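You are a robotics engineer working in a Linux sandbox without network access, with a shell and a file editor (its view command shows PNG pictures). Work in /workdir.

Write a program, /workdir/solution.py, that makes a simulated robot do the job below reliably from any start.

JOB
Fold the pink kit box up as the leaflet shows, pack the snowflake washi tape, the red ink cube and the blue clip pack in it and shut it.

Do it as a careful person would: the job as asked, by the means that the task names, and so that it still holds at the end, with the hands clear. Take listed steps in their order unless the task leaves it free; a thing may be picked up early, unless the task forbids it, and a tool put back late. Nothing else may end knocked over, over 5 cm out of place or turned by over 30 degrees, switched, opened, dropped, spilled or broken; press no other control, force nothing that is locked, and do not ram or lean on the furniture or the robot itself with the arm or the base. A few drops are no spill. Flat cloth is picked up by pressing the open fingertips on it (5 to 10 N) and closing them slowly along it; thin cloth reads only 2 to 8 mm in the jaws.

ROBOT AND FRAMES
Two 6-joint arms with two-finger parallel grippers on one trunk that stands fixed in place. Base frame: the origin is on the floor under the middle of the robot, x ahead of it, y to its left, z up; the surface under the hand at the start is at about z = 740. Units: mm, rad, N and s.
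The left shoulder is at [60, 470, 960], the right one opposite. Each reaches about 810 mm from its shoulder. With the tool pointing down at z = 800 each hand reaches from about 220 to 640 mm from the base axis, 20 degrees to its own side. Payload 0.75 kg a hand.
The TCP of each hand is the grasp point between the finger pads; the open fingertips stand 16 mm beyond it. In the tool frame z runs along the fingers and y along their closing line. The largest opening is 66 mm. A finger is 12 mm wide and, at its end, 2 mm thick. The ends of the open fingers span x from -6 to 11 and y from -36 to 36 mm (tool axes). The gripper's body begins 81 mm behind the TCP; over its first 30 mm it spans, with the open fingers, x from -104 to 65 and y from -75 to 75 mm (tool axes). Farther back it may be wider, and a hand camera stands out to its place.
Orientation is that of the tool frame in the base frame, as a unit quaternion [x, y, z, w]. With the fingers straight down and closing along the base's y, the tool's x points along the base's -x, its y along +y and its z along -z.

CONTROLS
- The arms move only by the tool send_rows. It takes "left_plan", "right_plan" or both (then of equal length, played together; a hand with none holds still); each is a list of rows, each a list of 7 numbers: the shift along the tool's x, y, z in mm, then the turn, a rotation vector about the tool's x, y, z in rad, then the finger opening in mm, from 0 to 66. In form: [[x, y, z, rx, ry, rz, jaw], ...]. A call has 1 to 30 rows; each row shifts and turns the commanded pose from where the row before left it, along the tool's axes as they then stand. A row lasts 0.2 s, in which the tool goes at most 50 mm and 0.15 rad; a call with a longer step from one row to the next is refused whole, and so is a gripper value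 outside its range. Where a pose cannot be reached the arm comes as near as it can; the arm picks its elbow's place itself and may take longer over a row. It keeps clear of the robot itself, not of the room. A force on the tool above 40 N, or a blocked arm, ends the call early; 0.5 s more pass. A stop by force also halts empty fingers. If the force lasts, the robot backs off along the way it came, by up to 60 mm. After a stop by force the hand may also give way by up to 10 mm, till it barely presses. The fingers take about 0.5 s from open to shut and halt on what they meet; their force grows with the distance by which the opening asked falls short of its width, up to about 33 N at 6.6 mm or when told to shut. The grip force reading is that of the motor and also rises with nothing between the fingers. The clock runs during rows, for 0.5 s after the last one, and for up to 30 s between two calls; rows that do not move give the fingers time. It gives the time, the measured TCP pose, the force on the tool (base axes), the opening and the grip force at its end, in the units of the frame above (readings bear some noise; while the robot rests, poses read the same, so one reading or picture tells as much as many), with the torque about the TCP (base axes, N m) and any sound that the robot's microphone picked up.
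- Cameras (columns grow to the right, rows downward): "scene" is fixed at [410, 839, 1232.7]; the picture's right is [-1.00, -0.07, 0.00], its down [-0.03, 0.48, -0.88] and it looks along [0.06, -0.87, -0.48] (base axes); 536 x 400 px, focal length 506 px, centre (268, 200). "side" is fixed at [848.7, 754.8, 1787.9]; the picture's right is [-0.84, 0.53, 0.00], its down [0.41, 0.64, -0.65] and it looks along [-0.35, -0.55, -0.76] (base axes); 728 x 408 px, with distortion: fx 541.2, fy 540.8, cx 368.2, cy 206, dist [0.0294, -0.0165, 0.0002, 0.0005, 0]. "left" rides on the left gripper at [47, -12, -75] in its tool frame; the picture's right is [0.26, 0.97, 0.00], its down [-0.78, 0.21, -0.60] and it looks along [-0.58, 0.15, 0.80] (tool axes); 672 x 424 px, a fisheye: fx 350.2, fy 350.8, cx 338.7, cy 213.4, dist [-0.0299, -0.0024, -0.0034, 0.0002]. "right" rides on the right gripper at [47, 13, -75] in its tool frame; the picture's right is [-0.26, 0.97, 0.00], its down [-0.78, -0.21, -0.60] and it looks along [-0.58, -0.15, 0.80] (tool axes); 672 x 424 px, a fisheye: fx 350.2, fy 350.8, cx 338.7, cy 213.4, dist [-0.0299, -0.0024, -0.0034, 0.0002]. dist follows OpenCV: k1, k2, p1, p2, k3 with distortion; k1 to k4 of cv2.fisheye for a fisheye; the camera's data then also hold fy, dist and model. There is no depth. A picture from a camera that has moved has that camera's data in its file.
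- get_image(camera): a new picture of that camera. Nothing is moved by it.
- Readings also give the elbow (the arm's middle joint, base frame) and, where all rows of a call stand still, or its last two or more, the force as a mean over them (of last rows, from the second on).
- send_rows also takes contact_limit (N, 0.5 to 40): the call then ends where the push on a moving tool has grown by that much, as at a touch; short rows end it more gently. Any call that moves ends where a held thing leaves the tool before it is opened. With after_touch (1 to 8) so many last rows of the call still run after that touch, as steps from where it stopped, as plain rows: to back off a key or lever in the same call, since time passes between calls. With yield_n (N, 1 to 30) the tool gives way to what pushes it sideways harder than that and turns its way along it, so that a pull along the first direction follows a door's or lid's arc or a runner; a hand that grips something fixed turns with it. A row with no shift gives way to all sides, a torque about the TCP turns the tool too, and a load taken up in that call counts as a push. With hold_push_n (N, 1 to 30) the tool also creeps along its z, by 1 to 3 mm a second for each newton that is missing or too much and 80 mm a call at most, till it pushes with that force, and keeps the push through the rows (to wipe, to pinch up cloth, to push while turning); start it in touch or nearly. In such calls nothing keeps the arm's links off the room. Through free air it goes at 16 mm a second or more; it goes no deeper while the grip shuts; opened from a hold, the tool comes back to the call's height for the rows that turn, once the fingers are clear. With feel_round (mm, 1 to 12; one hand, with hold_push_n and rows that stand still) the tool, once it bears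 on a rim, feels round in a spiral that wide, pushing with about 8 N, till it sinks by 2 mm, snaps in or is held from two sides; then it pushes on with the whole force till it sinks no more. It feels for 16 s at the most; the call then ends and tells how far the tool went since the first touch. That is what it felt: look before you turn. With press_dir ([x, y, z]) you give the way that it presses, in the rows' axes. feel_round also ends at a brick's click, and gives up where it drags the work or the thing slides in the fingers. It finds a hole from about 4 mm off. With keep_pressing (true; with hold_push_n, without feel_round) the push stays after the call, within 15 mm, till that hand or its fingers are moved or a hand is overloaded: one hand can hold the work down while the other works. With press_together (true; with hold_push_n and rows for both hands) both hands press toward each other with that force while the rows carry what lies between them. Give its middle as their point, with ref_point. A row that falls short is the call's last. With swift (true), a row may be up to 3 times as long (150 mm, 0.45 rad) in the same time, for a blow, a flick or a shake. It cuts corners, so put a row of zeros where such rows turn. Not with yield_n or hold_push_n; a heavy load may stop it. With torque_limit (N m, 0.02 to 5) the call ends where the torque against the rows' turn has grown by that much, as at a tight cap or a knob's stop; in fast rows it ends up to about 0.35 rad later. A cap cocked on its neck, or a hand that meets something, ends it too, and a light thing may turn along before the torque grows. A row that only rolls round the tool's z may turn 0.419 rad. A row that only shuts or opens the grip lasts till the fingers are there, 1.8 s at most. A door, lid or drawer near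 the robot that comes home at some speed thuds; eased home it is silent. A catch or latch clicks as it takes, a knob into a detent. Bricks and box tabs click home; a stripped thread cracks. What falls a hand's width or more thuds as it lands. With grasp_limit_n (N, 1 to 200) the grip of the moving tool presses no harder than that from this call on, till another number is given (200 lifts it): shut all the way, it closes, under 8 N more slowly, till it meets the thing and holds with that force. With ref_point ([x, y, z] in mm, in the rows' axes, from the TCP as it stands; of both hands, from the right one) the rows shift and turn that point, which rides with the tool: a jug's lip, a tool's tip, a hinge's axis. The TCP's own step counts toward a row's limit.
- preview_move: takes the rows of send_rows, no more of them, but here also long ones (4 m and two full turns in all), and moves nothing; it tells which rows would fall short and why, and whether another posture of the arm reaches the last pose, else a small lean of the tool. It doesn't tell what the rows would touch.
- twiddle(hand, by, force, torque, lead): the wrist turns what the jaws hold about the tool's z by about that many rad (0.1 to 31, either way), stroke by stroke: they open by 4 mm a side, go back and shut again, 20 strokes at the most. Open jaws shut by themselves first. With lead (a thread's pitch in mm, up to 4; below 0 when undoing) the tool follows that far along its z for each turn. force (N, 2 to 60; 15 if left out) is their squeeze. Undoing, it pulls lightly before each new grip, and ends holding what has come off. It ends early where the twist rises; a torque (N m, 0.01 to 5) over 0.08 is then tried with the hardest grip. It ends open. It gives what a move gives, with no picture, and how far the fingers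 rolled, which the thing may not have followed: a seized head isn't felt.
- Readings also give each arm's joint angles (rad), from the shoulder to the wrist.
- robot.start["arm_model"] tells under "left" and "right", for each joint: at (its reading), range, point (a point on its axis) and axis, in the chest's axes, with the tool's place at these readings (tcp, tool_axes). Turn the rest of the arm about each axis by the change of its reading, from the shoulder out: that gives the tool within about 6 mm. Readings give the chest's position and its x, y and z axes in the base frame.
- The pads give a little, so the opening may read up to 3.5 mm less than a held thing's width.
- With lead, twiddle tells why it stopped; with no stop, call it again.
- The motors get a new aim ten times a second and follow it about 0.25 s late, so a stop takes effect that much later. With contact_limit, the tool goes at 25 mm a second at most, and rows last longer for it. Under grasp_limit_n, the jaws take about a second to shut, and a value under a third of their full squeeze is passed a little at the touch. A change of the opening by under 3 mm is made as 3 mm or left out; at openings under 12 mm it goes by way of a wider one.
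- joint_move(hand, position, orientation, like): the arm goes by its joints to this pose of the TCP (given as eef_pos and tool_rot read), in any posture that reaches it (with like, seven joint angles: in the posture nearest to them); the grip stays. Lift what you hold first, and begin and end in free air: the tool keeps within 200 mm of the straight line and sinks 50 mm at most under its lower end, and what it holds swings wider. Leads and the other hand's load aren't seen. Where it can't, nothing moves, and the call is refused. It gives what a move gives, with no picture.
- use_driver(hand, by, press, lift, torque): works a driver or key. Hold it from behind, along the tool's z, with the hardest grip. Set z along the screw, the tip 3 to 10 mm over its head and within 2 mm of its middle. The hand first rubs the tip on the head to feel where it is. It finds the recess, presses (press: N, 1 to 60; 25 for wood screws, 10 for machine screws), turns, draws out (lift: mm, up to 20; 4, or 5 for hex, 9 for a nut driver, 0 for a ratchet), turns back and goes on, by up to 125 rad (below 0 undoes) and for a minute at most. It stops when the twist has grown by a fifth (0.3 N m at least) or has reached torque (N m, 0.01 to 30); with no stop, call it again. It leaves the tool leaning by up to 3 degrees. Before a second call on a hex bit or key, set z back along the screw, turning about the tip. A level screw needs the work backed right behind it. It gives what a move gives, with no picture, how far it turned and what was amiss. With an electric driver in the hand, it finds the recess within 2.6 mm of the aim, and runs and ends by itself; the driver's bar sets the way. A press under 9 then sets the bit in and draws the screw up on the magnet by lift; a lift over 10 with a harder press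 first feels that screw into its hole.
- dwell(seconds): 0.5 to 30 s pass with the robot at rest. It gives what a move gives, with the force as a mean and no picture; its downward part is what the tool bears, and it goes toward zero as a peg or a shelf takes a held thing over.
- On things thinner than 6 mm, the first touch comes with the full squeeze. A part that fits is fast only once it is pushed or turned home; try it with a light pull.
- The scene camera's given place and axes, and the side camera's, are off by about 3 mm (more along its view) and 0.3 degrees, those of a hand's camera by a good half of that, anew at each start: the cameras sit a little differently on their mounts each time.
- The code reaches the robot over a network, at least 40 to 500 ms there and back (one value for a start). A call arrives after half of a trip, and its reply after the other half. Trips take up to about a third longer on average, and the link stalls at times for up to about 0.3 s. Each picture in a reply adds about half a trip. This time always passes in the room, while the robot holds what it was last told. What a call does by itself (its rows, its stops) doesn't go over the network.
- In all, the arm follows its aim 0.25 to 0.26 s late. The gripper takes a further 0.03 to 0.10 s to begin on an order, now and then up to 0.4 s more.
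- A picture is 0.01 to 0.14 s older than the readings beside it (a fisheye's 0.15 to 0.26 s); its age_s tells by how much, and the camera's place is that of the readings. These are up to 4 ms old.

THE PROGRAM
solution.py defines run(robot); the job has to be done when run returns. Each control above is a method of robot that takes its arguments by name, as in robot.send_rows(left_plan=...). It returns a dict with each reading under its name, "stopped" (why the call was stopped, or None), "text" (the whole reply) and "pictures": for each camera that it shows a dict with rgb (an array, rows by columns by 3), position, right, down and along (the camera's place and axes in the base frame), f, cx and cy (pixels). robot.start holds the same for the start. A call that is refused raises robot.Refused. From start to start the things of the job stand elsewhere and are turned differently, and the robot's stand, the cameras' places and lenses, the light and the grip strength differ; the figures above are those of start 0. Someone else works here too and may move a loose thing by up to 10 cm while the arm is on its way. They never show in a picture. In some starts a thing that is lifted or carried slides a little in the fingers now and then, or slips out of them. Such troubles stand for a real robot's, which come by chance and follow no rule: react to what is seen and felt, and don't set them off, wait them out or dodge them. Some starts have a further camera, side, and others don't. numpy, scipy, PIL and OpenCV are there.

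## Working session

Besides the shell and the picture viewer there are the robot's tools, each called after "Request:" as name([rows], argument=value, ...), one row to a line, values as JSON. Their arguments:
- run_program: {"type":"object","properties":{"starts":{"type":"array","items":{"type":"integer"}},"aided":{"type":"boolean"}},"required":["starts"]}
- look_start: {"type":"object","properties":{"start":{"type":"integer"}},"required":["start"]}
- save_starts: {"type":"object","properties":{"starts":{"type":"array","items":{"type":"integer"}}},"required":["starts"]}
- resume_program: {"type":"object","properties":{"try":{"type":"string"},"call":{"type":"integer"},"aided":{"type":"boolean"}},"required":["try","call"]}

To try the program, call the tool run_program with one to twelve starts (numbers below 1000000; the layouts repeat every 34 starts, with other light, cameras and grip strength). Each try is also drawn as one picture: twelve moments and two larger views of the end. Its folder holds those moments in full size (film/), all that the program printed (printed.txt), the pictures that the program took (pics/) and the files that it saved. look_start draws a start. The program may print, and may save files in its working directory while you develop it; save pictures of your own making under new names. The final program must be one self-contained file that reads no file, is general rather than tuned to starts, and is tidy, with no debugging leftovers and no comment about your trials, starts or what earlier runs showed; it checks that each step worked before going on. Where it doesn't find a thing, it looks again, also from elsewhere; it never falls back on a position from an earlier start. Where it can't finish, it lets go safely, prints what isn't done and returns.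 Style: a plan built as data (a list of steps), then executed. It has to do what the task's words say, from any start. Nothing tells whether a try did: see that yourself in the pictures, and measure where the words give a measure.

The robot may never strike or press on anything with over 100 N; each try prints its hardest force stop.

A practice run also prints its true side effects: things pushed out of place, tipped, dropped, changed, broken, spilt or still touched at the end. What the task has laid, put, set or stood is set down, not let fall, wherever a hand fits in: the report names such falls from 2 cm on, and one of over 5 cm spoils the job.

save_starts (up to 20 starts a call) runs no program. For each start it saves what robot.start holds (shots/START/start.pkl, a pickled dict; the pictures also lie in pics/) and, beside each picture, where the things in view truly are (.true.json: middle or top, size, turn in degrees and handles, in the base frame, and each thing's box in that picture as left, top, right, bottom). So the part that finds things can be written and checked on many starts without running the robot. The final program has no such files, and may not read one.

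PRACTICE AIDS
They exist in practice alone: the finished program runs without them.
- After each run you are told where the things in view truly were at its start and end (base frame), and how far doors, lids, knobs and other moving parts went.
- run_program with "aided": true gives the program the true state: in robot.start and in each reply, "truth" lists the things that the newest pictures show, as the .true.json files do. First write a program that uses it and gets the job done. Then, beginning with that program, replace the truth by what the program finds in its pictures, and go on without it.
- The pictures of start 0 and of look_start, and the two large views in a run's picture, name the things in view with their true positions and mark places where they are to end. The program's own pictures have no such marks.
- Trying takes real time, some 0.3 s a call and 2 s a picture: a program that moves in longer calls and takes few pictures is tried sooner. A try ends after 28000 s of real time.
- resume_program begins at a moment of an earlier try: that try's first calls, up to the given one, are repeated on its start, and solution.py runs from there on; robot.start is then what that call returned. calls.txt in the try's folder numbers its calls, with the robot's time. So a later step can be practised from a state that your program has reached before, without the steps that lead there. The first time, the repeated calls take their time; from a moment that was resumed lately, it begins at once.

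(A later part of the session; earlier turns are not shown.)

```bash
cd /workdir; cat src/c_see.py src/d_move.py
```

```text
# ---------------------------------------------------------------- Pictures

class View:
    """One picture with its camera, whose place and axes can be corrected."""

    def __init__(self, camera, picture):
        self.camera, self.data = camera, picture
        self.rgb = np.asarray(picture["rgb"], np.uint8)
        axes = np.column_stack([picture[k] for k in ("right", "down", "along")])
        self.given = np.array(picture["position"], float), Rotation.from_matrix(axes).as_matrix()
        self.eye, self.axes = self.given
        self.focal = np.array([picture["f"], picture.get("fy", picture["f"])], float)
        self.centre = np.array([picture["cx"], picture["cy"]], float)
        self.smooth = cv2.GaussianBlur(self.rgb.astype(np.float32), (0, 0), 0.7)
        r, g, b = self.smooth.transpose(2, 0, 1)
        self.pink = r + 0.7 * b - 1.7 * g
        self.bright = np.maximum(r, g)
        hue = self.pink / (r + 25)
        neutral = np.median(np.r_[hue[(hue < 0.1) & (g > 110)], 0.0])
        washed_out = np.interp(np.minimum(r, b), (244, 253), (1, 0.15)).astype(np.float32)
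        self.hue = hue - np.clip(neutral + 0.1, 0.06, 0.17) * washed_out
        dark = (self.bright < 75) & (self.hue < 0.12) | (self.bright < 45)
        dark = cv2.morphologyEx(dark.astype(np.uint8), cv2.MORPH_OPEN, np.ones((7, 7), np.uint8))
        self.hidden = cv2.dilate(dark, np.ones((7, 7), np.uint8)).astype(np.float32)
        self.card = ((self.hue > 0) & (g > 0.4 * r) & (r > 0.9 * b)).astype(np.float32)
        self.ratios = np.log((r + 8) / (g + 8)), np.log((b + 8) / (g + 8))

    def project(self, points):
        c = (np.asarray(points, float) - self.eye) @ self.axes
        k = self.data.get("dist")
        if self.data.get("model") == "fisheye":
            r = np.hypot(c[..., 0], c[..., 1]) + 1e-9
            a = np.arctan2(r, c[..., 2])
            bent = a * np.polyval([*k[::-1], 1], np.minimum(a * a, 1.7))
            return c[..., :2] * (bent / r)[..., None] * self.focal + self.centre
        xy = c[..., :2] / np.maximum(c[..., 2:], 1.0)
        if k is not None:
            x, y = np.clip(xy[..., 0], -1, 1), np.clip(xy[..., 1], -1, 1)
            r2 = x * x + y * y
            xy = xy * np.polyval([k[4], k[1], k[0], 1], r2)[..., None] + np.stack(
                [2 * k[2] * x * y + k[3] * (r2 + 2 * x * x), k[2] * (r2 + 2 * y * y) + 2 * k[3] * x * y], -1)
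        return xy * self.focal + self.centre

    def sample(self, layer, pixels, outside=0.0):
        pixels = np.clip(pixels, -1e4, 1e4).astype(np.float32)
        return cv2.remap(layer, pixels[..., 0], pixels[..., 1], cv2.INTER_LINEAR, borderValue=outside)

    def hide(self, points):
        """Leaves out the part of the picture that some points enclose."""
        cv2.fillPoly(self.hidden, [cv2.convexHull(np.clip(self.project(points), -4000, 4000).astype(np.int32))], 1.0)

    def cross_lines(self, points, along, across, span):
        """Lines of pixels across edges, and how far each edge moves on its line as its point moves."""
        uv = self.project(points)
        tangent = unit(self.project(points + along) - uv)
        normal = np.c_[tangent[:, 1], -tangent[:, 0]]
        normal *= np.sign((normal * (self.project(points + across) - uv)).sum(1))[:, None]
        gradient = np.stack([((self.project(points + 0.1 * e) - uv) * normal).sum(1) * 10 for e in np.eye(3)], 1)
        return uv[:, None] + normal[:, None] * np.arange(-span - 2, span + 3)[:, None], gradient

    def card_edges(self, frames, span):
        """Finds the card's edges near where they are expected: the outline points' numbers and places, the
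        misses in pixels, their gradients, and how many points were in plain view."""
        index, points, along, across = visible_edges(frames, self.eye)
        if not len(index):
            return index, points, np.zeros(0), points, 0
        lines, gradient = self.cross_lines(points, along, across, span)
        pink, clear = self.sample(self.pink, lines), self.sample(self.hidden, lines, 1.0) == 0
        usable = clear[:, 2:-2] & (self.sample(self.hue, lines)[:, :-4] > 0)
        miss, strength = steepest_drop(pink, usable / (np.maximum(pink[:, 1:-3], 0) + 25))
        found = strength > 0.17
        return index[found], points[found], miss[found], gradient[found], int(clear[:, span + 2].sum())

    def silhouette(self, frames):
        mask = np.zeros(self.card.shape, np.uint8)
        for i, (R, t) in enumerate(frames.values()):
            outline = self.project(EDGE_POINT[EDGE_PANEL == i] @ R.T + t)
            cv2.fillPoly(mask, [np.clip(outline, -4000, 4000).round().astype(np.int32)], 1)
        return mask

    def agreement(self, frames):
        """Pink pixels that the box would cover, less the others that it would cover."""
        return float((self.silhouette(frames) * (1 - self.hidden) * (2 * self.card - 1)).sum())


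def steepest_drop(profiles, weight):
    """Where each profile drops most, preferring its middle: pixels from the middle, and the weighted drop."""
    drop = profiles[:, :-2] - profiles[:, 2:]
    span = drop.shape[1] // 2 - 1
    steps = np.arange(-span, span + 1)
    score = drop[:, 1:-1] * weight * np.exp(-0.5 * (steps / span) ** 2)
    rows, best = np.arange(len(score)), score.argmax(1)
    a, b, c = (drop[rows, best + i] for i in range(3))
    return steps[best] + np.clip(0.5 * (a - c) / np.minimum(a - 2 * b + c, -1e-6), -1, 1), score[rows, best]


def search_box(views, states, near, reach, yaws):
    """The place within reach of a point, and the one of some states of folding, that best cover the pink in the views."""
    step, half = 4, 75
    x, y = np.meshgrid(np.arange(60, 860, step), np.arange(-560, 760, step), indexing="ij")
    grid = np.stack([x, y, np.full(x.shape, TABLE + CARD)], -1)
    unlikely = np.maximum(np.hypot(x - near[0], y - near[1]) - reach, 0) + np.maximum(abs(x - 405) - 185, 0)
    maps = []
    for view in views:
        pixels = view.project(grid)
        seen = (1 - view.sample(view.hidden, pixels, 1.0)) * (2 * view.sample(view.card, pixels) - 1)
        maps.append(np.pad(seen, half))
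    best = (-np.inf, None, None)
    for number, angles in enumerate(states):
        for yaw in yaws:
            frames, score = panel_frames((*near, yaw), angles), -40 * unlikely
            for view, seen in zip(views, maps):
                shadow = np.zeros((2 * half + 1,) * 2, np.float32)
                for name, (R, t) in frames.items():
                    rays = np.insert(np.array(PANELS[name][3], float), 2, 0, 1) @ R.T + t - view.eye
                    cast = view.eye + rays * ((TABLE + CARD - view.eye[2]) / np.minimum(rays[:, 2:], -20))
                    cv2.fillPoly(shadow, [((cast[:, :2] - near) / step + half).round()[:, ::-1].astype(np.int32)], 1)
                score = score + cv2.matchTemplate(seen, shadow, cv2.TM_CCORR)
            i, j = np.unravel_index(score.argmax(), score.shape)
            best = max(best, (score[i, j], (*grid[i, j, :2], wrap(yaw)), number))
    return best[1:]


def match_thing(view, thing, floor, near, span, step):
    """The place within a span where a thing's outline best meets its colour and edges of colour in a view,
    and the shares of its face and of its outline that do."""
    top, half = floor + thing.size[2], int((np.hypot(*thing.size[:2]) / 2 + 3 * thing.size[2]) / step)
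    ticks = np.arange(-half - span // step, half + span // step + 1) * step
    grid = np.stack([*np.meshgrid(near[0] + ticks, near[1] + ticks, indexing="ij"), np.full((len(ticks),) * 2, top)], -1)
    pixels = view.project(grid)
    tint = view.sample(thing.tint(*view.ratios).astype(np.float32), pixels) * (grid[..., 0] > 190) * (grid[..., 0] < 640)
    colour = cv2.GaussianBlur(view.sample(np.dstack([*view.ratios, 0.2 * np.log(view.bright + 8)]), pixels), (0, 0), 1.0)
    edges = np.minimum(np.linalg.norm(np.gradient(colour, axis=(0, 1)), axis=(0, 3)) / 0.12, 1).astype(np.float32)
    fits = []
    for yaw in [0.0] if thing.round else np.arange(0, np.pi, 2 * step / max(thing.size)):
        rays = np.vstack([thing.outline((*near[:2], yaw), z) for z in (floor, top)]) - view.eye
        cast = view.eye + rays * ((top - view.eye[2]) / np.minimum(rays[:, 2:], -20))
        hull = cv2.convexHull((((cast[:, :2] - near[:2]) / step + half) * 16).round()[:, ::-1].astype(np.int32))
        face, rim = np.zeros((2, 2 * half + 1, 2 * half + 1), np.uint8)
        cv2.fillPoly(face, [hull], 255, cv2.LINE_AA, 4)
        cv2.polylines(rim, [hull], True, 255, 1, cv2.LINE_AA, 4)
        filled, edged = (cv2.matchTemplate(layer, (mask / mask.sum()).astype(np.float32), cv2.TM_CCORR)
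                         for layer, mask in ((tint, face), (edges, rim)))
        score = np.sqrt(np.maximum(filled, 0)) * (0.2 + edged)
        i, j = np.unravel_index(score.argmax(), score.shape)
        fits.append((score[i, j], (*grid[i + half, j + half, :2], yaw), filled[i, j], edged[i, j]))
    _, place, filled, edged = max(fits)
    return np.array(place), filled, edged


# ---------------------------------------------------------------- What is known of the box and the arms

OFFSETS = {"left": slice(0, 6), "right": slice(12, 18)}
MOUNT = {"left": slice(6, 12), "right": slice(18, 24)}
PLACE, FOLDS, JITTER = slice(24, 27), slice(27, 41), slice(41, 47)
ARM_DOUBT = np.r_[np.radians([2.5, 1, 1, 4, 1.5, 4]), [2.0] * 3, np.radians([0.2] * 3)]
FINGER_EDGES = [((0.5, 16.0), (8.0, 16.0), (0, 1)), ((-1.1, 14.5), (-4.5, -4.0), (-1, 0))]


class Belief:
    """A Kalman filter over the joints' offsets, the hand cameras' mounts, the box's place and its folds."""

    def __init__(self, mounts):
        self.mounts = mounts
        self.x = np.zeros(FOLDS.stop)
        self.x[PLACE] = 400, 180, 0
        self.P = np.diag(np.r_[ARM_DOUBT, ARM_DOUBT, 10, 10, 0.1, [0.3] * len(HINGES)] ** 2)

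    @property
    def place(self):
        return self.x[PLACE].copy()

    @property
    def angles(self):
        return dict(zip(HINGES, self.x[FOLDS]))

    def frames(self, x=None):
        x = self.x if x is None else x
        return panel_frames(x[PLACE], dict(zip(HINGES, x[FOLDS])))

    def reset(self, i, value, doubt):
        self.x[i] = value
        self.P[i, :] = self.P[:, i] = 0
        self.P[i, i] = doubt ** 2

    def expect_place(self, place, doubt):
        for i, (value, sd) in enumerate(zip(place, (doubt, doubt, doubt / 120))):
            self.reset(PLACE.start + i, value, sd)

    def loosen_place(self, doubt):
        self.P[PLACE, PLACE] += np.diag([doubt, doubt, doubt / 120]) ** 2

    def expect_fold(self, name, angle, doubt):
        self.reset(FOLDS.start + HINGES.index(name), angle, doubt)

    def expect_folds(self, angles, doubt):
        for name, angle in angles.items():
            self.expect_fold(name, angle, doubt)

    def aim(self, view, x=None):
        """Corrects the view's camera, and gives its shift and turn for each element of the state."""
        x = np.r_[self.x, np.zeros(6)] if x is None else x
        twist = np.zeros((6, len(x)))
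        twist[:, JITTER] = np.eye(6)
        eye, axes = view.given
        if view.camera in HANDS:
            hand = view.camera
            shift, held = self.mounts[hand]
            R = axes @ held.T
            q = inverse(hand, eye - R @ shift, R) + x[OFFSETS[hand]]
            p, R = forward(hand, q)
            eye, axes = p + R @ (shift + x[MOUNT[hand]][:3]), R @ turn(x[MOUNT[hand]][3:]) @ held
            twist[:, OFFSETS[hand]] = jacobian(hand, q, eye)
            twist[:, MOUNT[hand]] = np.kron(np.eye(2), R)
        view.eye, view.axes = eye + x[JITTER][:3], turn(x[JITTER][3:]) @ axes
        return twist

    def measure_mount(self, view, opening):
        """Corrects a hand camera's mount by where its picture shows the fingers."""
        hand = view.camera
        ends = [(np.array([a[0], s * opening / 2, a[1]]), np.array([b[0], s * opening / 2, b[1]]), [n[0], 0, n[1]])
                for a, b, n in FINGER_EDGES for s in (-1, 1)]
        points = np.concatenate([np.linspace(a, b, 8) for a, b, _ in ends]) - TIPS
        along = np.repeat([unit(b - a) for a, b, _ in ends], 8, 0)
        across = np.repeat([n for _, _, n in ends], 8, 0)
        shift, view.axes = self.mounts[hand]
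        prior, error = np.eye(3) / 4, np.zeros(3)
        for span in (22, 14, 8, 4, 4):
            view.eye = shift + error
            lines, gradient = view.cross_lines(points, along, across, span)
            bright = view.sample(view.bright, lines)
            miss, strength = steepest_drop(-bright, bright[:, :-4] < 100)
            weight = (strength > 12) / (1 + (4 * miss / span) ** 2) / 8
            information = gradient.T @ (gradient * weight[:, None]) + prior
            error += np.linalg.solve(information, -gradient.T @ (weight * miss) - prior @ error)
        seen = ((strength > 12) & (abs(miss) < 1.5)).reshape(4, 8).mean(1).min() > 0.6
        if seen:
            for i in range(3):
                self.reset(MOUNT[hand].start + i, error[i], 0.5)
        return seen

    def fit(self, view, start, spans):
        """Fits the state to the card's edges in a view: the state, its information, and how many of the
        points in plain view lie on an edge, of how many."""
        jitter = (0.8, 0.15) if view.camera in HANDS else (4.0, 0.35)
        prior = np.zeros((JITTER.stop,) * 2)
        prior[:FOLDS.stop, :FOLDS.stop] = np.linalg.inv(self.P)
        prior[JITTER, JITTER] = np.diag(np.repeat([jitter[0], np.radians(jitter[1])], 3) ** -2.0)
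        mean, x = np.r_[self.x, np.zeros(6)], np.r_[start, np.zeros(6)]
        for span in spans:
            twist, frames = self.aim(view, x), self.frames(x)
            index, points, miss, gradient, clear = view.card_edges(frames, span)
            J = -np.c_[gradient, np.cross(points - view.eye, gradient)] @ twist
            J[:, PLACE] = np.c_[gradient[:, :2], np.cross(points - frames["base"][1], gradient)[:, 2]]
            for k, name in enumerate(HINGES):
                (R, t), (_, hinge, outward, _) = frames[name], PANELS[name]
                motion = np.cross(R @ [outward[1], -outward[0], 0], points - R @ [*hinge, 0] - t)
                J[:, FOLDS.start + k] = np.radians((motion * gradient).sum(1)) * MOVED_BY[EDGE_PANEL[index], k]
            scale, change = np.maximum(max(0.8, span / 4), 0.5 * np.linalg.norm(gradient, axis=1)), np.zeros(len(x))
            for _ in range(4):
                weight = 0.15 / (scale ** 2 + (miss - J @ change) ** 2)
                information = prior + J.T @ (J * weight[:, None])
                change = np.linalg.solve(information, J.T @ (weight * miss) + prior @ (mean - x))
            x = x + change
        self.surprise = (x - mean) @ prior @ (x - mean)
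        return x, information, int((abs(miss) < np.maximum(1.5, np.linalg.norm(gradient, axis=1))).sum()), clear

    def update(self, view, guesses=({},)):
        """Takes in a view, starting from the best of some guesses at folds; tells whether the box fitted."""
        if view.camera in HANDS:
            drift = np.arange(len(self.x))[OFFSETS[view.camera]]
            self.P[drift, drift] += np.radians([0.06, 0.04, 0.04, 0.1, 0.1, 0.1]) ** 2
        before, fits = (self.x.copy(), self.P.copy()), []
        for guess in guesses:
            self.x, self.P = before[0].copy(), before[1].copy()
            self.expect_folds(guess, 12)
            x, information, good, clear = self.fit(view, self.x, (48, 40, 32, 24, 18, 12, 8, 5, 4, 4))
            self.aim(view, x)
            fits.append((view.agreement(self.frames(x)) + 60 * (2 * good - clear), x, information, good, clear))
        _, x, information, good, clear = max(fits, key=lambda fit: fit[0])
        self.quality = good, clear
        if good < max(25, 0.6 * clear):
            self.x, self.P = before
            self.aim(view)
            return False
        self.x, self.P = x[:FOLDS.stop], np.linalg.inv(information)[:FOLDS.stop, :FOLDS.stop]
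        self.aim(view, x)
        return True
# ---------------------------------------------------------------- Moving the arms

ROW_TIME = 0.2
STIFFNESS = np.array([75.0, 270, 260, 52, 120, 24])
# How far each joint rests behind its command: by its load, by friction, by friction that grows with the load, and else.
LAG = np.array([[0, 48, 36, 50, 50, 0], [4.5, 2.5, 3, 2, 2.5, 4.5], [0, 22, 17, 15, 15, 0], [0] * 6]).T / 1000
LAG_DOUBT = np.array([[0, 15, 20, 60, 60, 0], [2, 2, 2, 1.5, 1.5, 2], [0, 8, 8, 0, 0, 0], [2] * 6]).T / 1000


class Trouble(Exception):
    """A step did not go as planned."""


@dataclass
class Way:
    """A pose of the point between the fingertips, the opening asked, and a push that the hand makes at a point."""
    p: np.ndarray
    R: np.ndarray
    jaw: float = WIDE
    push: np.ndarray = field(default_factory=lambda: np.zeros(3))
    lever: np.ndarray = field(default_factory=lambda: np.zeros(3))

    def moved(self, shift, **changes):
        return replace(self, **{"p": self.p + shift, "push": np.zeros(3), **changes})

    def toward(self, other, share):
        mix = lambda a, b: a + (b - a) * share
        return Way(mix(self.p, other.p), self.R @ turn(rotvec(self.R.T @ other.R) * share), mix(self.jaw, other.jaw),
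                   mix(self.push, other.push), mix(self.lever, other.lever))


def strain(hand, ways):
    """How far a run of poses goes beyond the joints' comfortable ranges (below 0 if it stays within them)."""
    q = np.array([inverse(hand, way.p, way.R) for way in ways])
    jumps = abs(np.diff(q, axis=0)).max(initial=0) - 2.5
    return max((JOINT_LOW - q).max(), (q - JOINT_HIGH).max(), jumps)


def swing(hand, start, end, ease):
    """Ways one row apart along a straight line of the joints, if asked easing off at its end."""
    a, b = inverse(hand, start.p, start.R), inverse(hand, end.p, end.R)
    poses = [forward(hand, q) for q in np.linspace(a, b, 13)]
    n = int(np.ceil(12 * max(max(np.linalg.norm(p1 - p0) / 40, np.linalg.norm(rotvec(R0.T @ R1)) / 0.135)
                             for (p0, R0), (p1, R1) in zip(poses, poses[1:])) - 0.01))
    shares = np.r_[np.arange(1, n), n - 0.4, n - 0.1, n] / n if ease and n else np.arange(1, n + 1) / n
    return [Way(*forward(hand, a + (b - a) * share), end.jaw) for share in shares] or [end] * ease


class Arm:
    """Turns poses into rows, allowing for the joints' offsets, sag, friction and give."""

    def __init__(self, hand, belief, reply):
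        self.hand, self.belief = hand, belief
        self.lag = LAG.copy()
        self.lag_doubt = np.array([np.diag(d ** 2) for d in LAG_DOUBT])
        self.sense = np.zeros(6)
        self.read(reply)
        self.aim = Way(*self.pose)
        self.lose_command(keep_aim=False)

    def read(self, reply):
        self.q = np.delete(reply[f"{self.hand}_joint angles"], 2)
        self.force = np.array(reply[f"{self.hand}_wrist_force"])
        self.opening = reply[f"{self.hand}_opening"]

    def lose_command(self, keep_aim):
        """After a stop the command is where the tool then was; unless it leans on something it has sagged since."""
        sag = 0.5 * (self.aim.push[2] > -10)
        if not keep_aim:
            self.q_aim, self.aim = self.q.copy(), Way(*self.pose, float(np.clip(self.opening, 0, WIDE)))
        self.assume_command(self.q + sag * self.lag[:, 0] * self.lag_terms()[:, 0])
        self.in_doubt = True

    def assume_command(self, q):
        p, R = forward(self.hand, q)
        self.command, self.q_command, self.in_doubt = (p - R @ TIPS, R), q, False

    @property
    def offsets(self):
        return self.belief.x[OFFSETS[self.hand]]

    @property
    def pose(self):
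        return forward(self.hand, self.q + self.offsets)

    def lag_terms(self):
        p, R = forward(self.hand, self.q_aim)
        load = jacobian(self.hand, self.q_aim, p - 166 * R[:, 2])[2] / 1000
        return np.c_[load, self.sense, self.sense * abs(load), np.ones(6)]

    def give(self, way, q):
        return jacobian(self.hand, q, way.p + way.lever)[:3].T @ way.push / 1000 / STIFFNESS

    def rows_to(self, way):
        q = inverse(self.hand, way.p, way.R)
        give = self.give(way, q)
        change = q - self.offsets - self.q_aim + 0.3 * (give - self.give(self.aim, q))
        self.sense = np.clip(self.sense + change / 0.002, -1, 1)
        self.aim, self.q_aim = way, q - self.offsets
        self.q_command = self.q_aim + (self.lag * self.lag_terms()).sum(1) + give
        p, R = forward(self.hand, self.q_command)
        (p0, R0), self.command = self.command, (p - R @ TIPS, R)
        shift, spin = self.command[0] - p0, rotvec(R0.T @ R)
        n = int(max(np.linalg.norm(shift) / 48, np.linalg.norm(spin) / 0.147)) + 1
        jaw = float(np.clip(way.jaw, 0, WIDE))
        return [[*((R0 @ turn(spin * i / n)).T @ shift / n).tolist(), *(spin / n).tolist(), jaw] for i in range(n)]

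    def landing(self, way):
        """Ways that bring the hand onto a surface with every joint moving the way that it will have to push."""
        q = inverse(self.hand, way.p, way.R)
        give = self.give(way, q)
        back = give * 4 / np.linalg.norm(jacobian(self.hand, q, way.p)[:3] @ give)
        return [Way(*forward(self.hand, q - back * k), way.jaw) for k in (1, 0.5, 0)] + [way]

    def line(self, ways, speed):
        """Ways one row apart along straight lines through the given ones."""
        steps, last = [], self.aim
        for way in ways:
            n = 1 + int(max(np.linalg.norm(way.p - last.p) / (speed * ROW_TIME),
                            np.linalg.norm(rotvec(last.R.T @ way.R)) / min(0.13, speed * ROW_TIME / 110),
                            np.linalg.norm(way.push - last.push) / 4.5, abs(way.jaw - last.jaw) / 23))
            steps += [last.toward(way, (i + 1) / n) for i in range(n)]
            last = way
        return steps

    def learn(self):
        """Learns from how far the joints have come to rest off their command in free air."""
        expected = self.q + (self.lag * self.lag_terms()).sum(1)
        if self.in_doubt or abs(self.q_command - expected).max() > 0.04:
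            print('   re-anchor', (self.q_command - expected) * 1000)
            return self.assume_command(expected)
        for j, terms in enumerate(self.lag_terms()):
            if abs(self.sense[j]) > 0.9:
                P, miss = self.lag_doubt[j] + np.diag([0, 0, 0, 0.001 ** 2]), self.q_command[j] - expected[j]
                gain = P @ terms / (terms @ P @ terms + 0.002 ** 2 + (miss / 4) ** 2)
                self.lag[j] += gain * miss
                self.lag_doubt[j] = P - np.outer(gain, terms @ P)


class Body:
    """The robot: both arms, and what their cameras have shown."""

    def __init__(self, robot):
        self.robot, start = robot, robot.start
        mounts = {}
        for hand in HANDS:
            eye, axes = View(hand, start["pictures"][hand]).given
            R = Rotation.from_quat(start[f"{hand}_tool_rot"]).as_matrix()
            mounts[hand] = R.T @ (eye - start[f"{hand}_eef_pos"]) - TIPS, R.T @ axes
        self.belief = Belief(mounts)
        self.arms = {hand: Arm(hand, self.belief, start) for hand in HANDS}
        self.fixed_cameras = [camera for camera in start["pictures"] if camera not in HANDS]
        self.mount_known = {hand: self.belief.measure_mount(View(hand, start["pictures"][hand]), arm.opening)
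                            for hand, arm in self.arms.items()}
        self.things = {}

    def take(self, reply):
        for arm in self.arms.values():
            arm.read(reply)

    def play(self, steps, free=False, **options):
        """Sends one or both hands through ways that are one row apart; a hand with none keeps its aim."""
        count, rows = max(map(len, steps.values())), []
        ways = {hand: (steps.get(hand, []) + [steps.get(hand, [arm.aim])[-1]] * count)[:count] for hand, arm in self.arms.items()}
        for i in range(count):
            parts = {hand: arm.rows_to(ways[hand][i]) for hand, arm in self.arms.items()}
            for k in range(max(map(len, parts.values()))):
                rows.append((i, {hand: part[k] if k < len(part) else [0.0] * 6 + part[-1][6:] for hand, part in parts.items()}))
        for first in range(0, len(rows), 30):
            call = rows[first:first + 30]
            reply = self.robot.send_rows(**{f"{hand}_plan": [row[hand] for _, row in call] for hand in HANDS}, **options)
            self.take(reply)
            if reply["stopped"]:
                slip = re.search(r"row (\d+).*held thing left", reply["stopped"])
                for arm in self.arms.values():
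                    arm.lose_command(keep_aim=bool(slip))
                if not slip:
                    raise Trouble(f"the move was stopped: {reply['stopped']}")
                done = call[min(int(slip[1]), len(call)) - 1][0]
                return self.play({hand: rest[min(done + 1, count - 1):] for hand, rest in ways.items()}, **options)
        for hand in steps if free else ():
            self.arms[hand].learn()

    def move(self, hand, *ways, speed=120, **options):
        self.play({hand: self.arms[hand].line(ways, speed)}, **options)

    def jump(self, hand, way):
        """Goes by the robot's own joint move, which also makes the commanded pose known."""
        arm = self.arms[hand]
        q = inverse(hand, way.p, way.R) - arm.offsets
        p, R = forward(hand, q)
        self.take(self.robot.joint_move(hand=hand, position=(p - R @ TIPS).tolist(), like=np.insert(q, 2, 0).tolist(),
                                        orientation=Rotation.from_matrix(R).as_quat().tolist()))
        arm.assume_command(q)
        arm.q_aim, arm.aim, arm.sense = q, replace(way, jaw=arm.aim.jaw), np.zeros(6)

    def wait(self, seconds):
        self.take(self.robot.dwell(seconds=seconds))

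    def picture(self, camera):
        view = View(camera, self.robot.get_image(camera=camera)["pictures"][camera])
        if camera in HANDS and not self.mount_known[camera] and self.arms[camera].opening > 55:
            self.mount_known[camera] = self.belief.measure_mount(view, self.arms[camera].opening)
        self.belief.aim(view)
        return view

    def look(self, camera, guesses=({},)):
        return self.belief.update(self.picture(camera), guesses)
```

```bash
cd /workdir; cat src/e_room.py src/g_pack.py src/h_plan.py
```

```text
# ---------------------------------------------------------------- Keeping clear

DOWN = tool_axes(-UP, np.array([0.0, 1.0, 0.0]))
PARKED = {"left": Way(np.array([300.0, 400.0, 990.0]), DOWN), "right": Way(np.array([300.0, -400.0, 990.0]), DOWN)}
OTHER = {"left": "right", "right": "left"}
STAND_EDGE, STAND_TOP, TABLE_EDGE, FAR_EDGE, BOARD_LINE = 188.0, 838.0, 240.0, 570.0, -180.0

# The gripper's rail, wrist and camera brackets: from and to along x, half their width, from and to behind the tips.
HAND_BLOCKS = np.array([(-30, 18, 75, 97, 121), (-40, 32, 36, 97, 250), (-108, -30, 22, 91, 156), (20, 55, 22, 80, 105)])
BLOCK_POINTS = np.array([(x, y, -d) for low, high, half, near, far in HAND_BLOCKS
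                         for x in np.linspace(low, high, 3) for y in np.linspace(-half, half, 2 + half // 15)
                         for d in np.linspace(near, far, 2 + (far - near) // 40)])
FINGER_POINTS = np.array([(x, y, -d) for d in (0, 15, 30, 48, 75) for y in (0, min(27, 1.5 + 0.51 * d))
                          for x in (max(-33, -5 - 0.54 * d), min(24, 5 + 0.37 * d))])


def hand_points(way):
    finger = FINGER_POINTS + [0, way.jaw / 2, 0]
    return np.vstack([BLOCK_POINTS, finger, finger * [1, -1, 1]]) @ way.R.T + way.p


def hand_distance(way, points):
    """How near the gripper comes to some points; below 0 if one lies inside it."""
    x, y, z = ((points - way.p) @ way.R).T
    depth, y = -z, abs(y)
    back = y - way.jaw / 2
    parts = [[z, -back, 0.89 * (back - 1.5 - 0.51 * depth), back - 27, depth - 100,
              0.94 * (x - 5 - 0.37 * depth), 0.88 * (-x - 5 - 0.54 * depth), x - 24, -x - 33]]
    parts += [[low - x, x - high, y - half, near - depth, depth - far] for low, high, half, near, far in HAND_BLOCKS]
    return min(np.max(part, 0).min(initial=99) for part in parts)


def face_points(outline):
    """Points spread over a panel's face."""
    a = np.array(outline, float)
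    grid = np.stack(np.meshgrid(*(np.arange(low + 6, high, 12) for low, high in zip(a.min(0), a.max(0)))), -1).reshape(-1, 2)
    inside = [cv2.pointPolygonTest(a.astype(np.float32), tuple(p), False) > 0 for p in grid]
    return np.insert(grid[inside], 2, 0, 1)


CARD_POINTS = {name: np.vstack([EDGE_POINT[EDGE_PANEL == i], face_points(PANELS[name][3])]) for i, name in enumerate(PANELS)}


def card_points(frames, but=()):
    """Points of the card, leaving out some panels and all that hangs on them."""
    return np.concatenate([CARD_POINTS[name] @ R.T + t for name, (R, t) in frames.items() if not set(but) & set(lineage(name))])


def raised_card(frames, but=()):
    points = card_points(frames, but)
    return points[points[:, 2] > TABLE + 12]


def room(hand, ways, card, others=()):
    """The least room, in mm to spare, that a hand has along some poses: to the joints' limits, the table, the
    robot's stand, points of card and the other hand in some poses."""
    spare = min(30.0, -100 * strain(hand, ways))
    theirs = np.concatenate([hand_points(way) for way in others] or [np.zeros((0, 3))])
    for way in ways if spare > 0 else ():
        points = hand_points(way)
        x, z = points[:, 0], points[:, 2]
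        spare = min(spare, z[:len(BLOCK_POINTS)].min() - TABLE - 12, np.maximum(x - STAND_EDGE, z - STAND_TOP).min() - 4,
                    (FAR_EDGE + 0.45 * (z - TABLE) - x).min(), 2 * hand_distance(way, card) - 6, hand_distance(way, theirs) - 12)
    return spare - 100 * (strain(hand, ways) > 0)


def passage(hand, steps, card, others):
    """The least room on a route; away from its ends, and between its steps too, the card gets a wider berth."""
    out = lambda way: min(np.linalg.norm(way.p - end.p) for end in (steps[0], steps[-1]))
    spare = room(hand, [step for step in steps if out(step) > 15] or steps[-1:], card, others)
    for a, b in zip(steps, steps[1:]):
        if spare > -20 and hand_distance(a, card) < 60:
            between = [a.toward(b, share) for share in (0.25, 0.5, 0.75, 1)]
            spare = min([spare] + [hand_distance(way, card) - min(11, out(way) / 6 - 3) for way in between])
    return spare


def climb(hand, way, height):
    """Ways that bring a hand to a height: first straight up, then by the shoulder, which is never out of reach."""
    up = way.moved(UP * max(0.0, TABLE + min(height, 110) - way.p[2]))
    q = inverse(hand, up.p, up.R)
    q[1] -= max(0.0, TABLE + height - up.p[2]) / np.linalg.norm((up.p - SHOULDER[hand])[:2])
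    return [up, Way(*forward(hand, q), way.jaw)]


def leaning(azimuth, lean, roll):
    """The tool pointing down, leant toward a side and turned about itself; all in degrees."""
    return turn(np.radians(lean) * np.array([-sin(azimuth), cos(azimuth), 0])) @ rz(np.radians(roll)) @ DOWN


def attitudes(leans, step=30):
    return [(lean, leaning(azimuth, lean, roll)) for lean in leans for azimuth in range(0, 360 if lean else 1, step)
            for roll in range(0, 360, step)]


def touching(point, R, push):
    """Shut fingertips that press on a level surface."""
    return Way(point + UP * (5 * abs(R[2, 0]) + 1.5 * abs(R[2, 1])), R, 0.0, np.asarray(push, float))
# ---------------------------------------------------------------- The goods and their board

STOWAGE = np.array([(-69, -51), (69, 59)])
GRIP_HEIGHT, CARRY_HEIGHT = 6.0, 70.0


class Worker(Folder):
    """What the hands can do with the goods and their board."""

    def __init__(self, robot):
        super().__init__(robot)
        self.board_home = self.taken_from = None

    def get_ready(self):
        """Brings the arms to known poses, finds the box, and learns the arms' offsets by looking at it."""
        for hand in ("right", "left"):
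            self.jump(hand, PARKED[hand])
        self.find_box(reach=330)
        self.calibrate_arms()
        self.farthest = max(card_points(self.belief.frames()), key=lambda point: point[0])

    def calibrate_arms(self):
        for hand in HANDS:
            self.calibrate(hand)

    def spot(self, view, name, span):
        """Looks in a view for a thing round its last known place, and notes where it is if it shows well."""
        place, size = self.things.get(name, np.array([400.0, -100.0, 0.0])), 2 if name == BOARD else 1
        for span, step in ((span, 4 * size), (24 * size, size)):
            floor = TABLE if name == BOARD else self.floor_under(place)
            place, filled, edged = match_thing(view, THINGS[name], floor, place, span, step)
        seen = filled > 0.5 if name == BOARD else np.sqrt(max(filled, 0)) * (0.2 + edged) > (0.33 if view.camera in HANDS else 0.2)
        self.quality = filled, edged
        if seen:
            self.things[name] = place
        return seen

    def look_over(self, name, target, height, lean):
        """Looks for a thing from above a point with the right hand's camera."""
        now, card = self.arms["right"].aim, self.card()
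        ways = [Way(np.array([*target[:2], TABLE]) + R @ [0.3 * (height - 100), 0, -height], R) for _, R in attitudes((lean, lean + 18), 45)]
        score = lambda way: min(room("right", [way], card), 12) - 8 * way.R[2, 2] - np.linalg.norm(rotvec(now.R.T @ way.R))
        self.go("left", PARKED["left"])
        self.go("right", max(ways, key=score))
        view = self.picture("right")
        seen = self.spot(view, name, 160 if name in self.things else 400)
        for other in GOODS if seen and name == BOARD else ():
            if other not in self.packed:
                self.spot(view, other, 160 if other in self.things else 400)
        return seen

    def locate(self, name):
        """Finds a thing: near its last known place, else where the fixed cameras show it, else all over the table."""
        height = 240 if name == BOARD else 150
        if name in self.things and self.look_over(name, self.things[name], height, 0):
            return
        self.park()
        for camera in self.fixed_cameras:
            if self.spot(self.picture(camera), name, 400) and any(self.look_over(name, self.things[name], height, lean) for lean in (0, 25)):
                return
        last = self.things.pop(name, None)
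        for target in [self.at(0, 0, 0), (400, -100), (400, -320), (300, -200), (500, -200), (400, 80)]:
            if self.look_over(name, target, 260, 10) and self.look_over(name, self.things[name], height, 0):
                return
        if last is not None:
            self.things[name] = last
        raise Trouble(f"the {name} is not to be seen")

    def board_outline(self, place):
        return THINGS[BOARD].outline(place, TABLE)

    def slide_board(self, shift):
        """Presses on a free part of the board near its middle and slides it with all that lies on it."""
        board, place = THINGS[BOARD], self.things[BOARD]
        riding = [name for name in GOODS if name in self.things and board.margin(place, self.things[name]) > 0]
        spots = np.array([(x, y, 0) for x in np.linspace(-42, 42, 7) for y in np.linspace(-60, 60, 9)]) @ rz(place[2]).T
        spots += [*place[:2], TABLE + board.size[2]]
        free = np.min([-THINGS[name].margin(self.things[name], spots) for name in riding] + [np.full(len(spots), 28)], 0)
        start = spots[(free - np.linalg.norm(spots[:, :2] - place[:2], axis=1) / 8).argmax()]
        spare, path = self.plan_drag("right", start, start + [*shift, 0], 15, riding)
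        if spare < -12:
            raise Trouble("there is no room to slide the board")
        self.drag("right", path)
        for name in riding + [BOARD]:
            self.things[name] = self.things[name] + [*shift, 0]
        self.locate(BOARD)

    def clear_board(self):
        """Slides the board out of the room that folding takes."""
        self.locate(BOARD)
        self.look_over(BOARD, self.things[BOARD], 240, 0)
        if self.board_home is None:
            self.board_home = self.things[BOARD].copy()
        for _ in range(5):
            beyond = self.board_outline(self.things[BOARD])[:, 1].max() - BOARD_LINE
            if beyond < -4:
                return
            self.slide_board([0, -beyond - 18])
        raise Trouble("the board would not slide aside")

    def push_box_clear(self):
        """Pushes the shut box by its front wall till it is out of the board's way."""
        for _ in range(4):
            short = self.board_outline(self.board_home)[:, 1].max() + 10 - card_points(self.belief.frames())[:, 1].min()
            if short < 0:
                return
            crease, shift = Crease("back wall").placed(self.belief.frames()), (short + 12) * np.array([0.0, 1.0, 0.0])
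            ways = [replace(crease.from_front(self.at(0, -72, 24), pitch=pitch), jaw=WIDE) for pitch in (34, 42, 52, 62)]
            paths = [[way.moved(share * shift) for share in np.linspace(0, 1, 4)] for way in ways]
            path = max(paths, key=lambda path: room("right", path, np.zeros((0, 3))))
            self.go("right", path[0].moved(-25 * crease.out + 50 * UP))
            self.move("right", path[0].moved(-25 * crease.out), free=True)
            self.move("right", *path, speed=50)
            self.move("right", path[-1].moved(-25 * crease.out), path[-1].moved(-25 * crease.out + 60 * UP), free=True)
            self.belief.expect_place(self.belief.place + shift, 10)
            if not self.survey("right", self.at(0, -30, 40)):
                self.find_box()
        raise Trouble("the box would not slide out of the board's way")

    def return_board(self):
        self.locate(BOARD)
        for _ in range(5):
            shift = (self.board_home - self.things[BOARD])[:2]
            if np.linalg.norm(shift) < 20:
                return
            self.slide_board(shift)
        raise Trouble("the board would not slide back")

    def stowed(self, name):
        outline = self.in_box_frame(THINGS[name].outline(self.things[name], 0))
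        return ((outline > STOWAGE[0]) & (outline < STOWAGE[1])).all()

    def gripping(self, place, floor, tilt, jaw):
        """The fingers astride a good, closing along the first axis of its place."""
        R = tool_axes(-UP, rz(place[2])[:, 0]) @ ry(np.radians(tilt))
        return Way(np.array([*place[:2], floor + GRIP_HEIGHT]) + 4 * R[:, 2] * abs(sin(tilt)), R, jaw)

    def over(self, way):
        return way.moved((TABLE + CARRY_HEIGHT - way.p[2]) * UP)

    def setting(self, name, flip, tilt):
        return self.gripping(self.slot(name) + [0, 0, (flip - 1) * np.pi / 2], TABLE + CARD, tilt, THINGS[name].size[0] + 7)

    def plan_packing(self, name):
        """The turn of the hand on a good, its opening, and its flip and tilt in the box, that leave most room."""
        thing, place, card, plans = THINGS[name], self.things[name], self.card([name]), []
        for spin in np.radians(np.arange(0, 360, 30 if thing.round else 90 if thing.size[0] == thing.size[1] else 180)):
            for tilt in (0, -14, 14):
                takes = [self.gripping(place + [0, 0, spin], self.floor_under(place), tilt, jaw) for jaw in (WIDE, thing.size[0] + 9)]
                spare, take = max(((min(room("right", [way], card), 8), way) for way in takes), key=lambda pair: pair[0])
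                for flip in (1, -1):
                    put = self.setting(name, flip, tilt)
                    route = [self.over(take).toward(self.over(put), share) for share in np.linspace(0, 1, 6)]
                    rest = min(room("right", [put], card), room("right", route, card), 8)
                    plans.append((spare + rest - abs(tilt) / 4 - np.linalg.norm(rotvec(take.R.T @ put.R)), spin, take.jaw, flip, tilt))
        spare, *plan = max(plans)
        print('   plan', round(spare), plan)
        if spare < -25:
            raise Trouble(f"the {name} is out of reach")
        return plan

    def pick(self, name):
        """Takes a good once a look from just above shows it where it was thought to be."""
        for _ in range(4):
            (spin, jaw, flip, tilt), before = self.plan_packing(name), self.things[name]
            take = lambda place: self.gripping(place + [0, 0, spin], self.floor_under(place), tilt, jaw)
            self.go("right", self.over(take(before)).moved(12 * UP, jaw=WIDE))
            if not self.spot(self.picture("right"), name, 48):
                self.locate(name)
            place = self.things[name]
            period = np.pi / 2 if THINGS[name].size[0] == THINGS[name].size[1] else np.pi
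            place[2] -= period * np.round((place[2] - before[2]) / period)
            if np.linalg.norm((place - before)[:2]) < 10 and abs(place[2] - before[2]) < 0.25:
                break
        way = take(place)
        self.go("right", self.over(way))
        self.move("right", way.moved(25 * UP), way.moved(4 * UP), way, speed=60, free=True)
        self.taken_from = way
        del self.things[name]
        self.move("right", *[way.moved(0, jaw=0)] * 6, grasp_limit_n=13)
        self.move("right", self.over(way).moved(0, jaw=0), speed=80)
        return flip, tilt

    def check_load(self, name):
        if self.arms["right"].opening < 12:
            self.things[name], self.taken_from = np.array([*self.arms["right"].aim.p[:2], 0.0]), None
            raise Trouble(f"the {name} is not in the fingers")

    def set_down(self, way):
        """Lowers what the right hand holds onto its support and lets go."""
        shut = way.moved(0, jaw=0)
        self.move("right", self.over(shut), shut.moved(15 * UP), speed=70)
        self.move("right", shut, speed=25)
        self.move("right", way, way, way, grasp_limit_n=200)
        self.taken_from = None
        self.move("right", way.moved(25 * UP), self.over(way), speed=70)
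        self.move("right", self.over(way).moved(12 * UP, jaw=WIDE), free=True)

    def pack(self, name):
        """Moves a good to its slot in the box and looks that it lies clear of where the wings and the flap will go."""
        self.locate(name)
        if not self.stowed(name):
            self.move_to_slot(name)
        if not self.stowed(name):
            raise Trouble(f"the {name} does not lie in its slot")
        self.packed.append(name)
        del self.things[name]

    def move_to_slot(self, name):
        flip, tilt = self.pick(name)
        self.check_load(name)
        self.move("right", self.over(self.setting(name, flip, tilt)).moved(0, jaw=0), speed=110)
        self.check_load(name)
        before, view, (tips, R) = self.belief.place, self.picture("right"), self.arms["right"].pose
        view.hide(tips + np.array([(x, y, z) for x in (-28, 28) for y in (-28, 28) for z in (-18, 10)]) @ R.T)
        self.belief.loosen_place(3)
        if not self.belief.update(view) or self.off_station(before) > 15:
            raise Trouble("the box is not where it was")
        put = self.setting(name, flip, tilt)
        self.set_down(put)
        self.things[name] = self.slot(name)
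        if not self.spot(self.picture("right"), name, 48):
            self.locate(name)

    def back_off(self):
        """Sets down what is carried, lets go of the card and takes both hands away."""
        if self.taken_from is not None:
            way = self.arms["right"].aim
            self.move("right", way.moved(max(0.0, TABLE + CARRY_HEIGHT - way.p[2]) * UP))
            self.set_down(self.taken_from)
        for hand in sorted(HANDS, key=lambda hand: -self.arms[hand].aim.push[2]):
            way = self.arms[hand].aim
            if way is not PARKED[hand]:
                jaw = way.jaw if way.push[2] < -5 else max(way.jaw, 26)
                away = unit(UP * 0.5 - way.R[:, 2])
                self.move(hand, *[way.moved(0, jaw=jaw)] * 2, way.moved(20 * away, jaw=jaw), way.moved(70 * away, jaw=jaw), speed=60, free=True)
        self.park()
# ---------------------------------------------------------------- The plan

# Places of the box's base at which both arms have room for a step.
FAR, NEAR, HIGH = np.array([354.0, 14.0, 0.04]), np.array([432.0, 38.0, 0.13]), np.array([338.0, 62.0, 0.03])


@dataclass
class Step:
    """What to do, where the box has to lie for it, and the folds whose sum must then have reached an angle."""
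    what: str
    skill: Callable
    arguments: tuple = ()
    station: np.ndarray = None
    folds: tuple = ()
    least: float = 0.0
    tries: int = 4
    needs: tuple = ()
    guesses: list = None


EARS = ["left back ear", "right back ear", "left front ear", "right front ear"]
FRONT_HOLDS, BACK_HOLDS = [(0, 20), (0, 34), (0, 48)], [(0, 0), (0, -20)]
START_LEFT = Step("start the left side", Worker.start_side, ("left",), FAR, ("left side",), 5, 6)
START_RIGHT = Step("start the right side", Worker.start_side, ("right",), NEAR, ("right side",), 5, 6)
START_FRONT = Step("start the front wall", Worker.start_front_wall, (), FAR, ("front wall",), 4)
START_BACK = Step("start the back wall", Worker.lift_edge, (Crease("back wall"), 209.5, 7, 28, BACK_HOLDS), FAR, ("back wall", "lid"), 3, 6)
LID_FOLDS = (*[Step(f"fold the {wing}", Worker.fold_wing, (wing,), HIGH, (wing,), 85) for wing in WINGS],
             Step("fold the lid flap", Worker.fold_flap, (106,), HIGH, ("lid flap",), 40))
PLAN = [
    Step("find the box", Worker.get_ready),
    Step("slide the board aside", Worker.clear_board),
    Step("bring the box between the arms", Worker.calibrate_arms, (), FAR),
    START_LEFT,
    START_RIGHT,
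    Step("fold the left side up", Worker.fold_up, ("left side", 47.3, 150, [(14, 0), (30, 0), (48, 0)]), NEAR, ("left side",), 70, 5, (START_LEFT,)),
    Step("fold the right side up", Worker.fold_up, ("right side", 47.3, 150, [(-14, 0), (-30, 0), (-48, 0)]), FAR, ("right side",), 70, 5, (START_RIGHT,)),
    *[Step(f"fold the {ear} in", Worker.fold_ear, (ear,), FAR, (ear,), 70) for ear in EARS],
    START_FRONT,
    Step("fold the front wall up", Worker.fold_up, ("front wall", 98.2, 92, FRONT_HOLDS), FAR, ("front wall",), 30, 5, (START_FRONT,)),
    Step("crease the wall top", Worker.crease_wall_top, (), FAR, ("wall top", "inner wall"), 35),
    Step("roll the inner wall over", Worker.roll_over, (), FAR, ("wall top", "inner wall"), 170),
    START_BACK,
    Step("raise the back wall", Worker.fold_up, ("back wall", 209.5, 102, BACK_HOLDS), FAR, ("back wall", "lid"), 38, 5, (START_BACK,)),
    Step("fold the back wall up", Worker.stand_back_wall, (), FAR, ("back wall", "lid"), 65),
    *LID_FOLDS,
    *[Step(f"pack the {name}", Worker.pack, (name,), FAR, tries=6) for name in GOODS],
    Step("shut the lid", Worker.shut_lid, (), HIGH, ("back wall", "lid"), 170, 5, LID_FOLDS, [SHUT] + SPRUNG),
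    Step("push the box out of the board's way", Worker.push_box_clear),
    Step("slide the board back", Worker.return_board),
]


def carry_out(worker, step):
    """Tries a step till it has worked; after trouble the hands back off and the box is looked for anew."""
    folded = lambda: sum(worker.belief.angles[name] for name in step.folds) >= step.least
    guesses = step.guesses or [{name: angle} for name in step.folds[:1] for angle in (0, 30, 60, 85)] or [{}]
    troubled = False
    for attempt in range(step.tries):
        try:
            if troubled:
                worker.back_off()
                worker.find_box(guesses)
                troubled = False
            if step.folds and folded():
                return True
            if not all(carry_out(worker, earlier) for earlier in step.needs):
                return False
            if step.station is not None and worker.off_station(step.station) > (13 if attempt else 22):
                worker.bring_box(step.station)
            step.skill(worker, *step.arguments)
            if folded():
                return True
        except (Trouble, worker.robot.Refused) as trouble:
            print(f"While trying to {step.what}: {trouble}")
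            troubled = True
    return False


def run(robot):
    worker, left = Worker(robot), list(PLAN)
    while left and carry_out(worker, left[0]):
        left.pop(0)
    for _ in range(3):
        try:
            worker.back_off()
            break
        except Trouble as trouble:
            print(f"While taking the hands away: {trouble}")
    print("Not done: " + "; ".join(step.what for step in left) if left else "The box is folded, packed and shut.")
```

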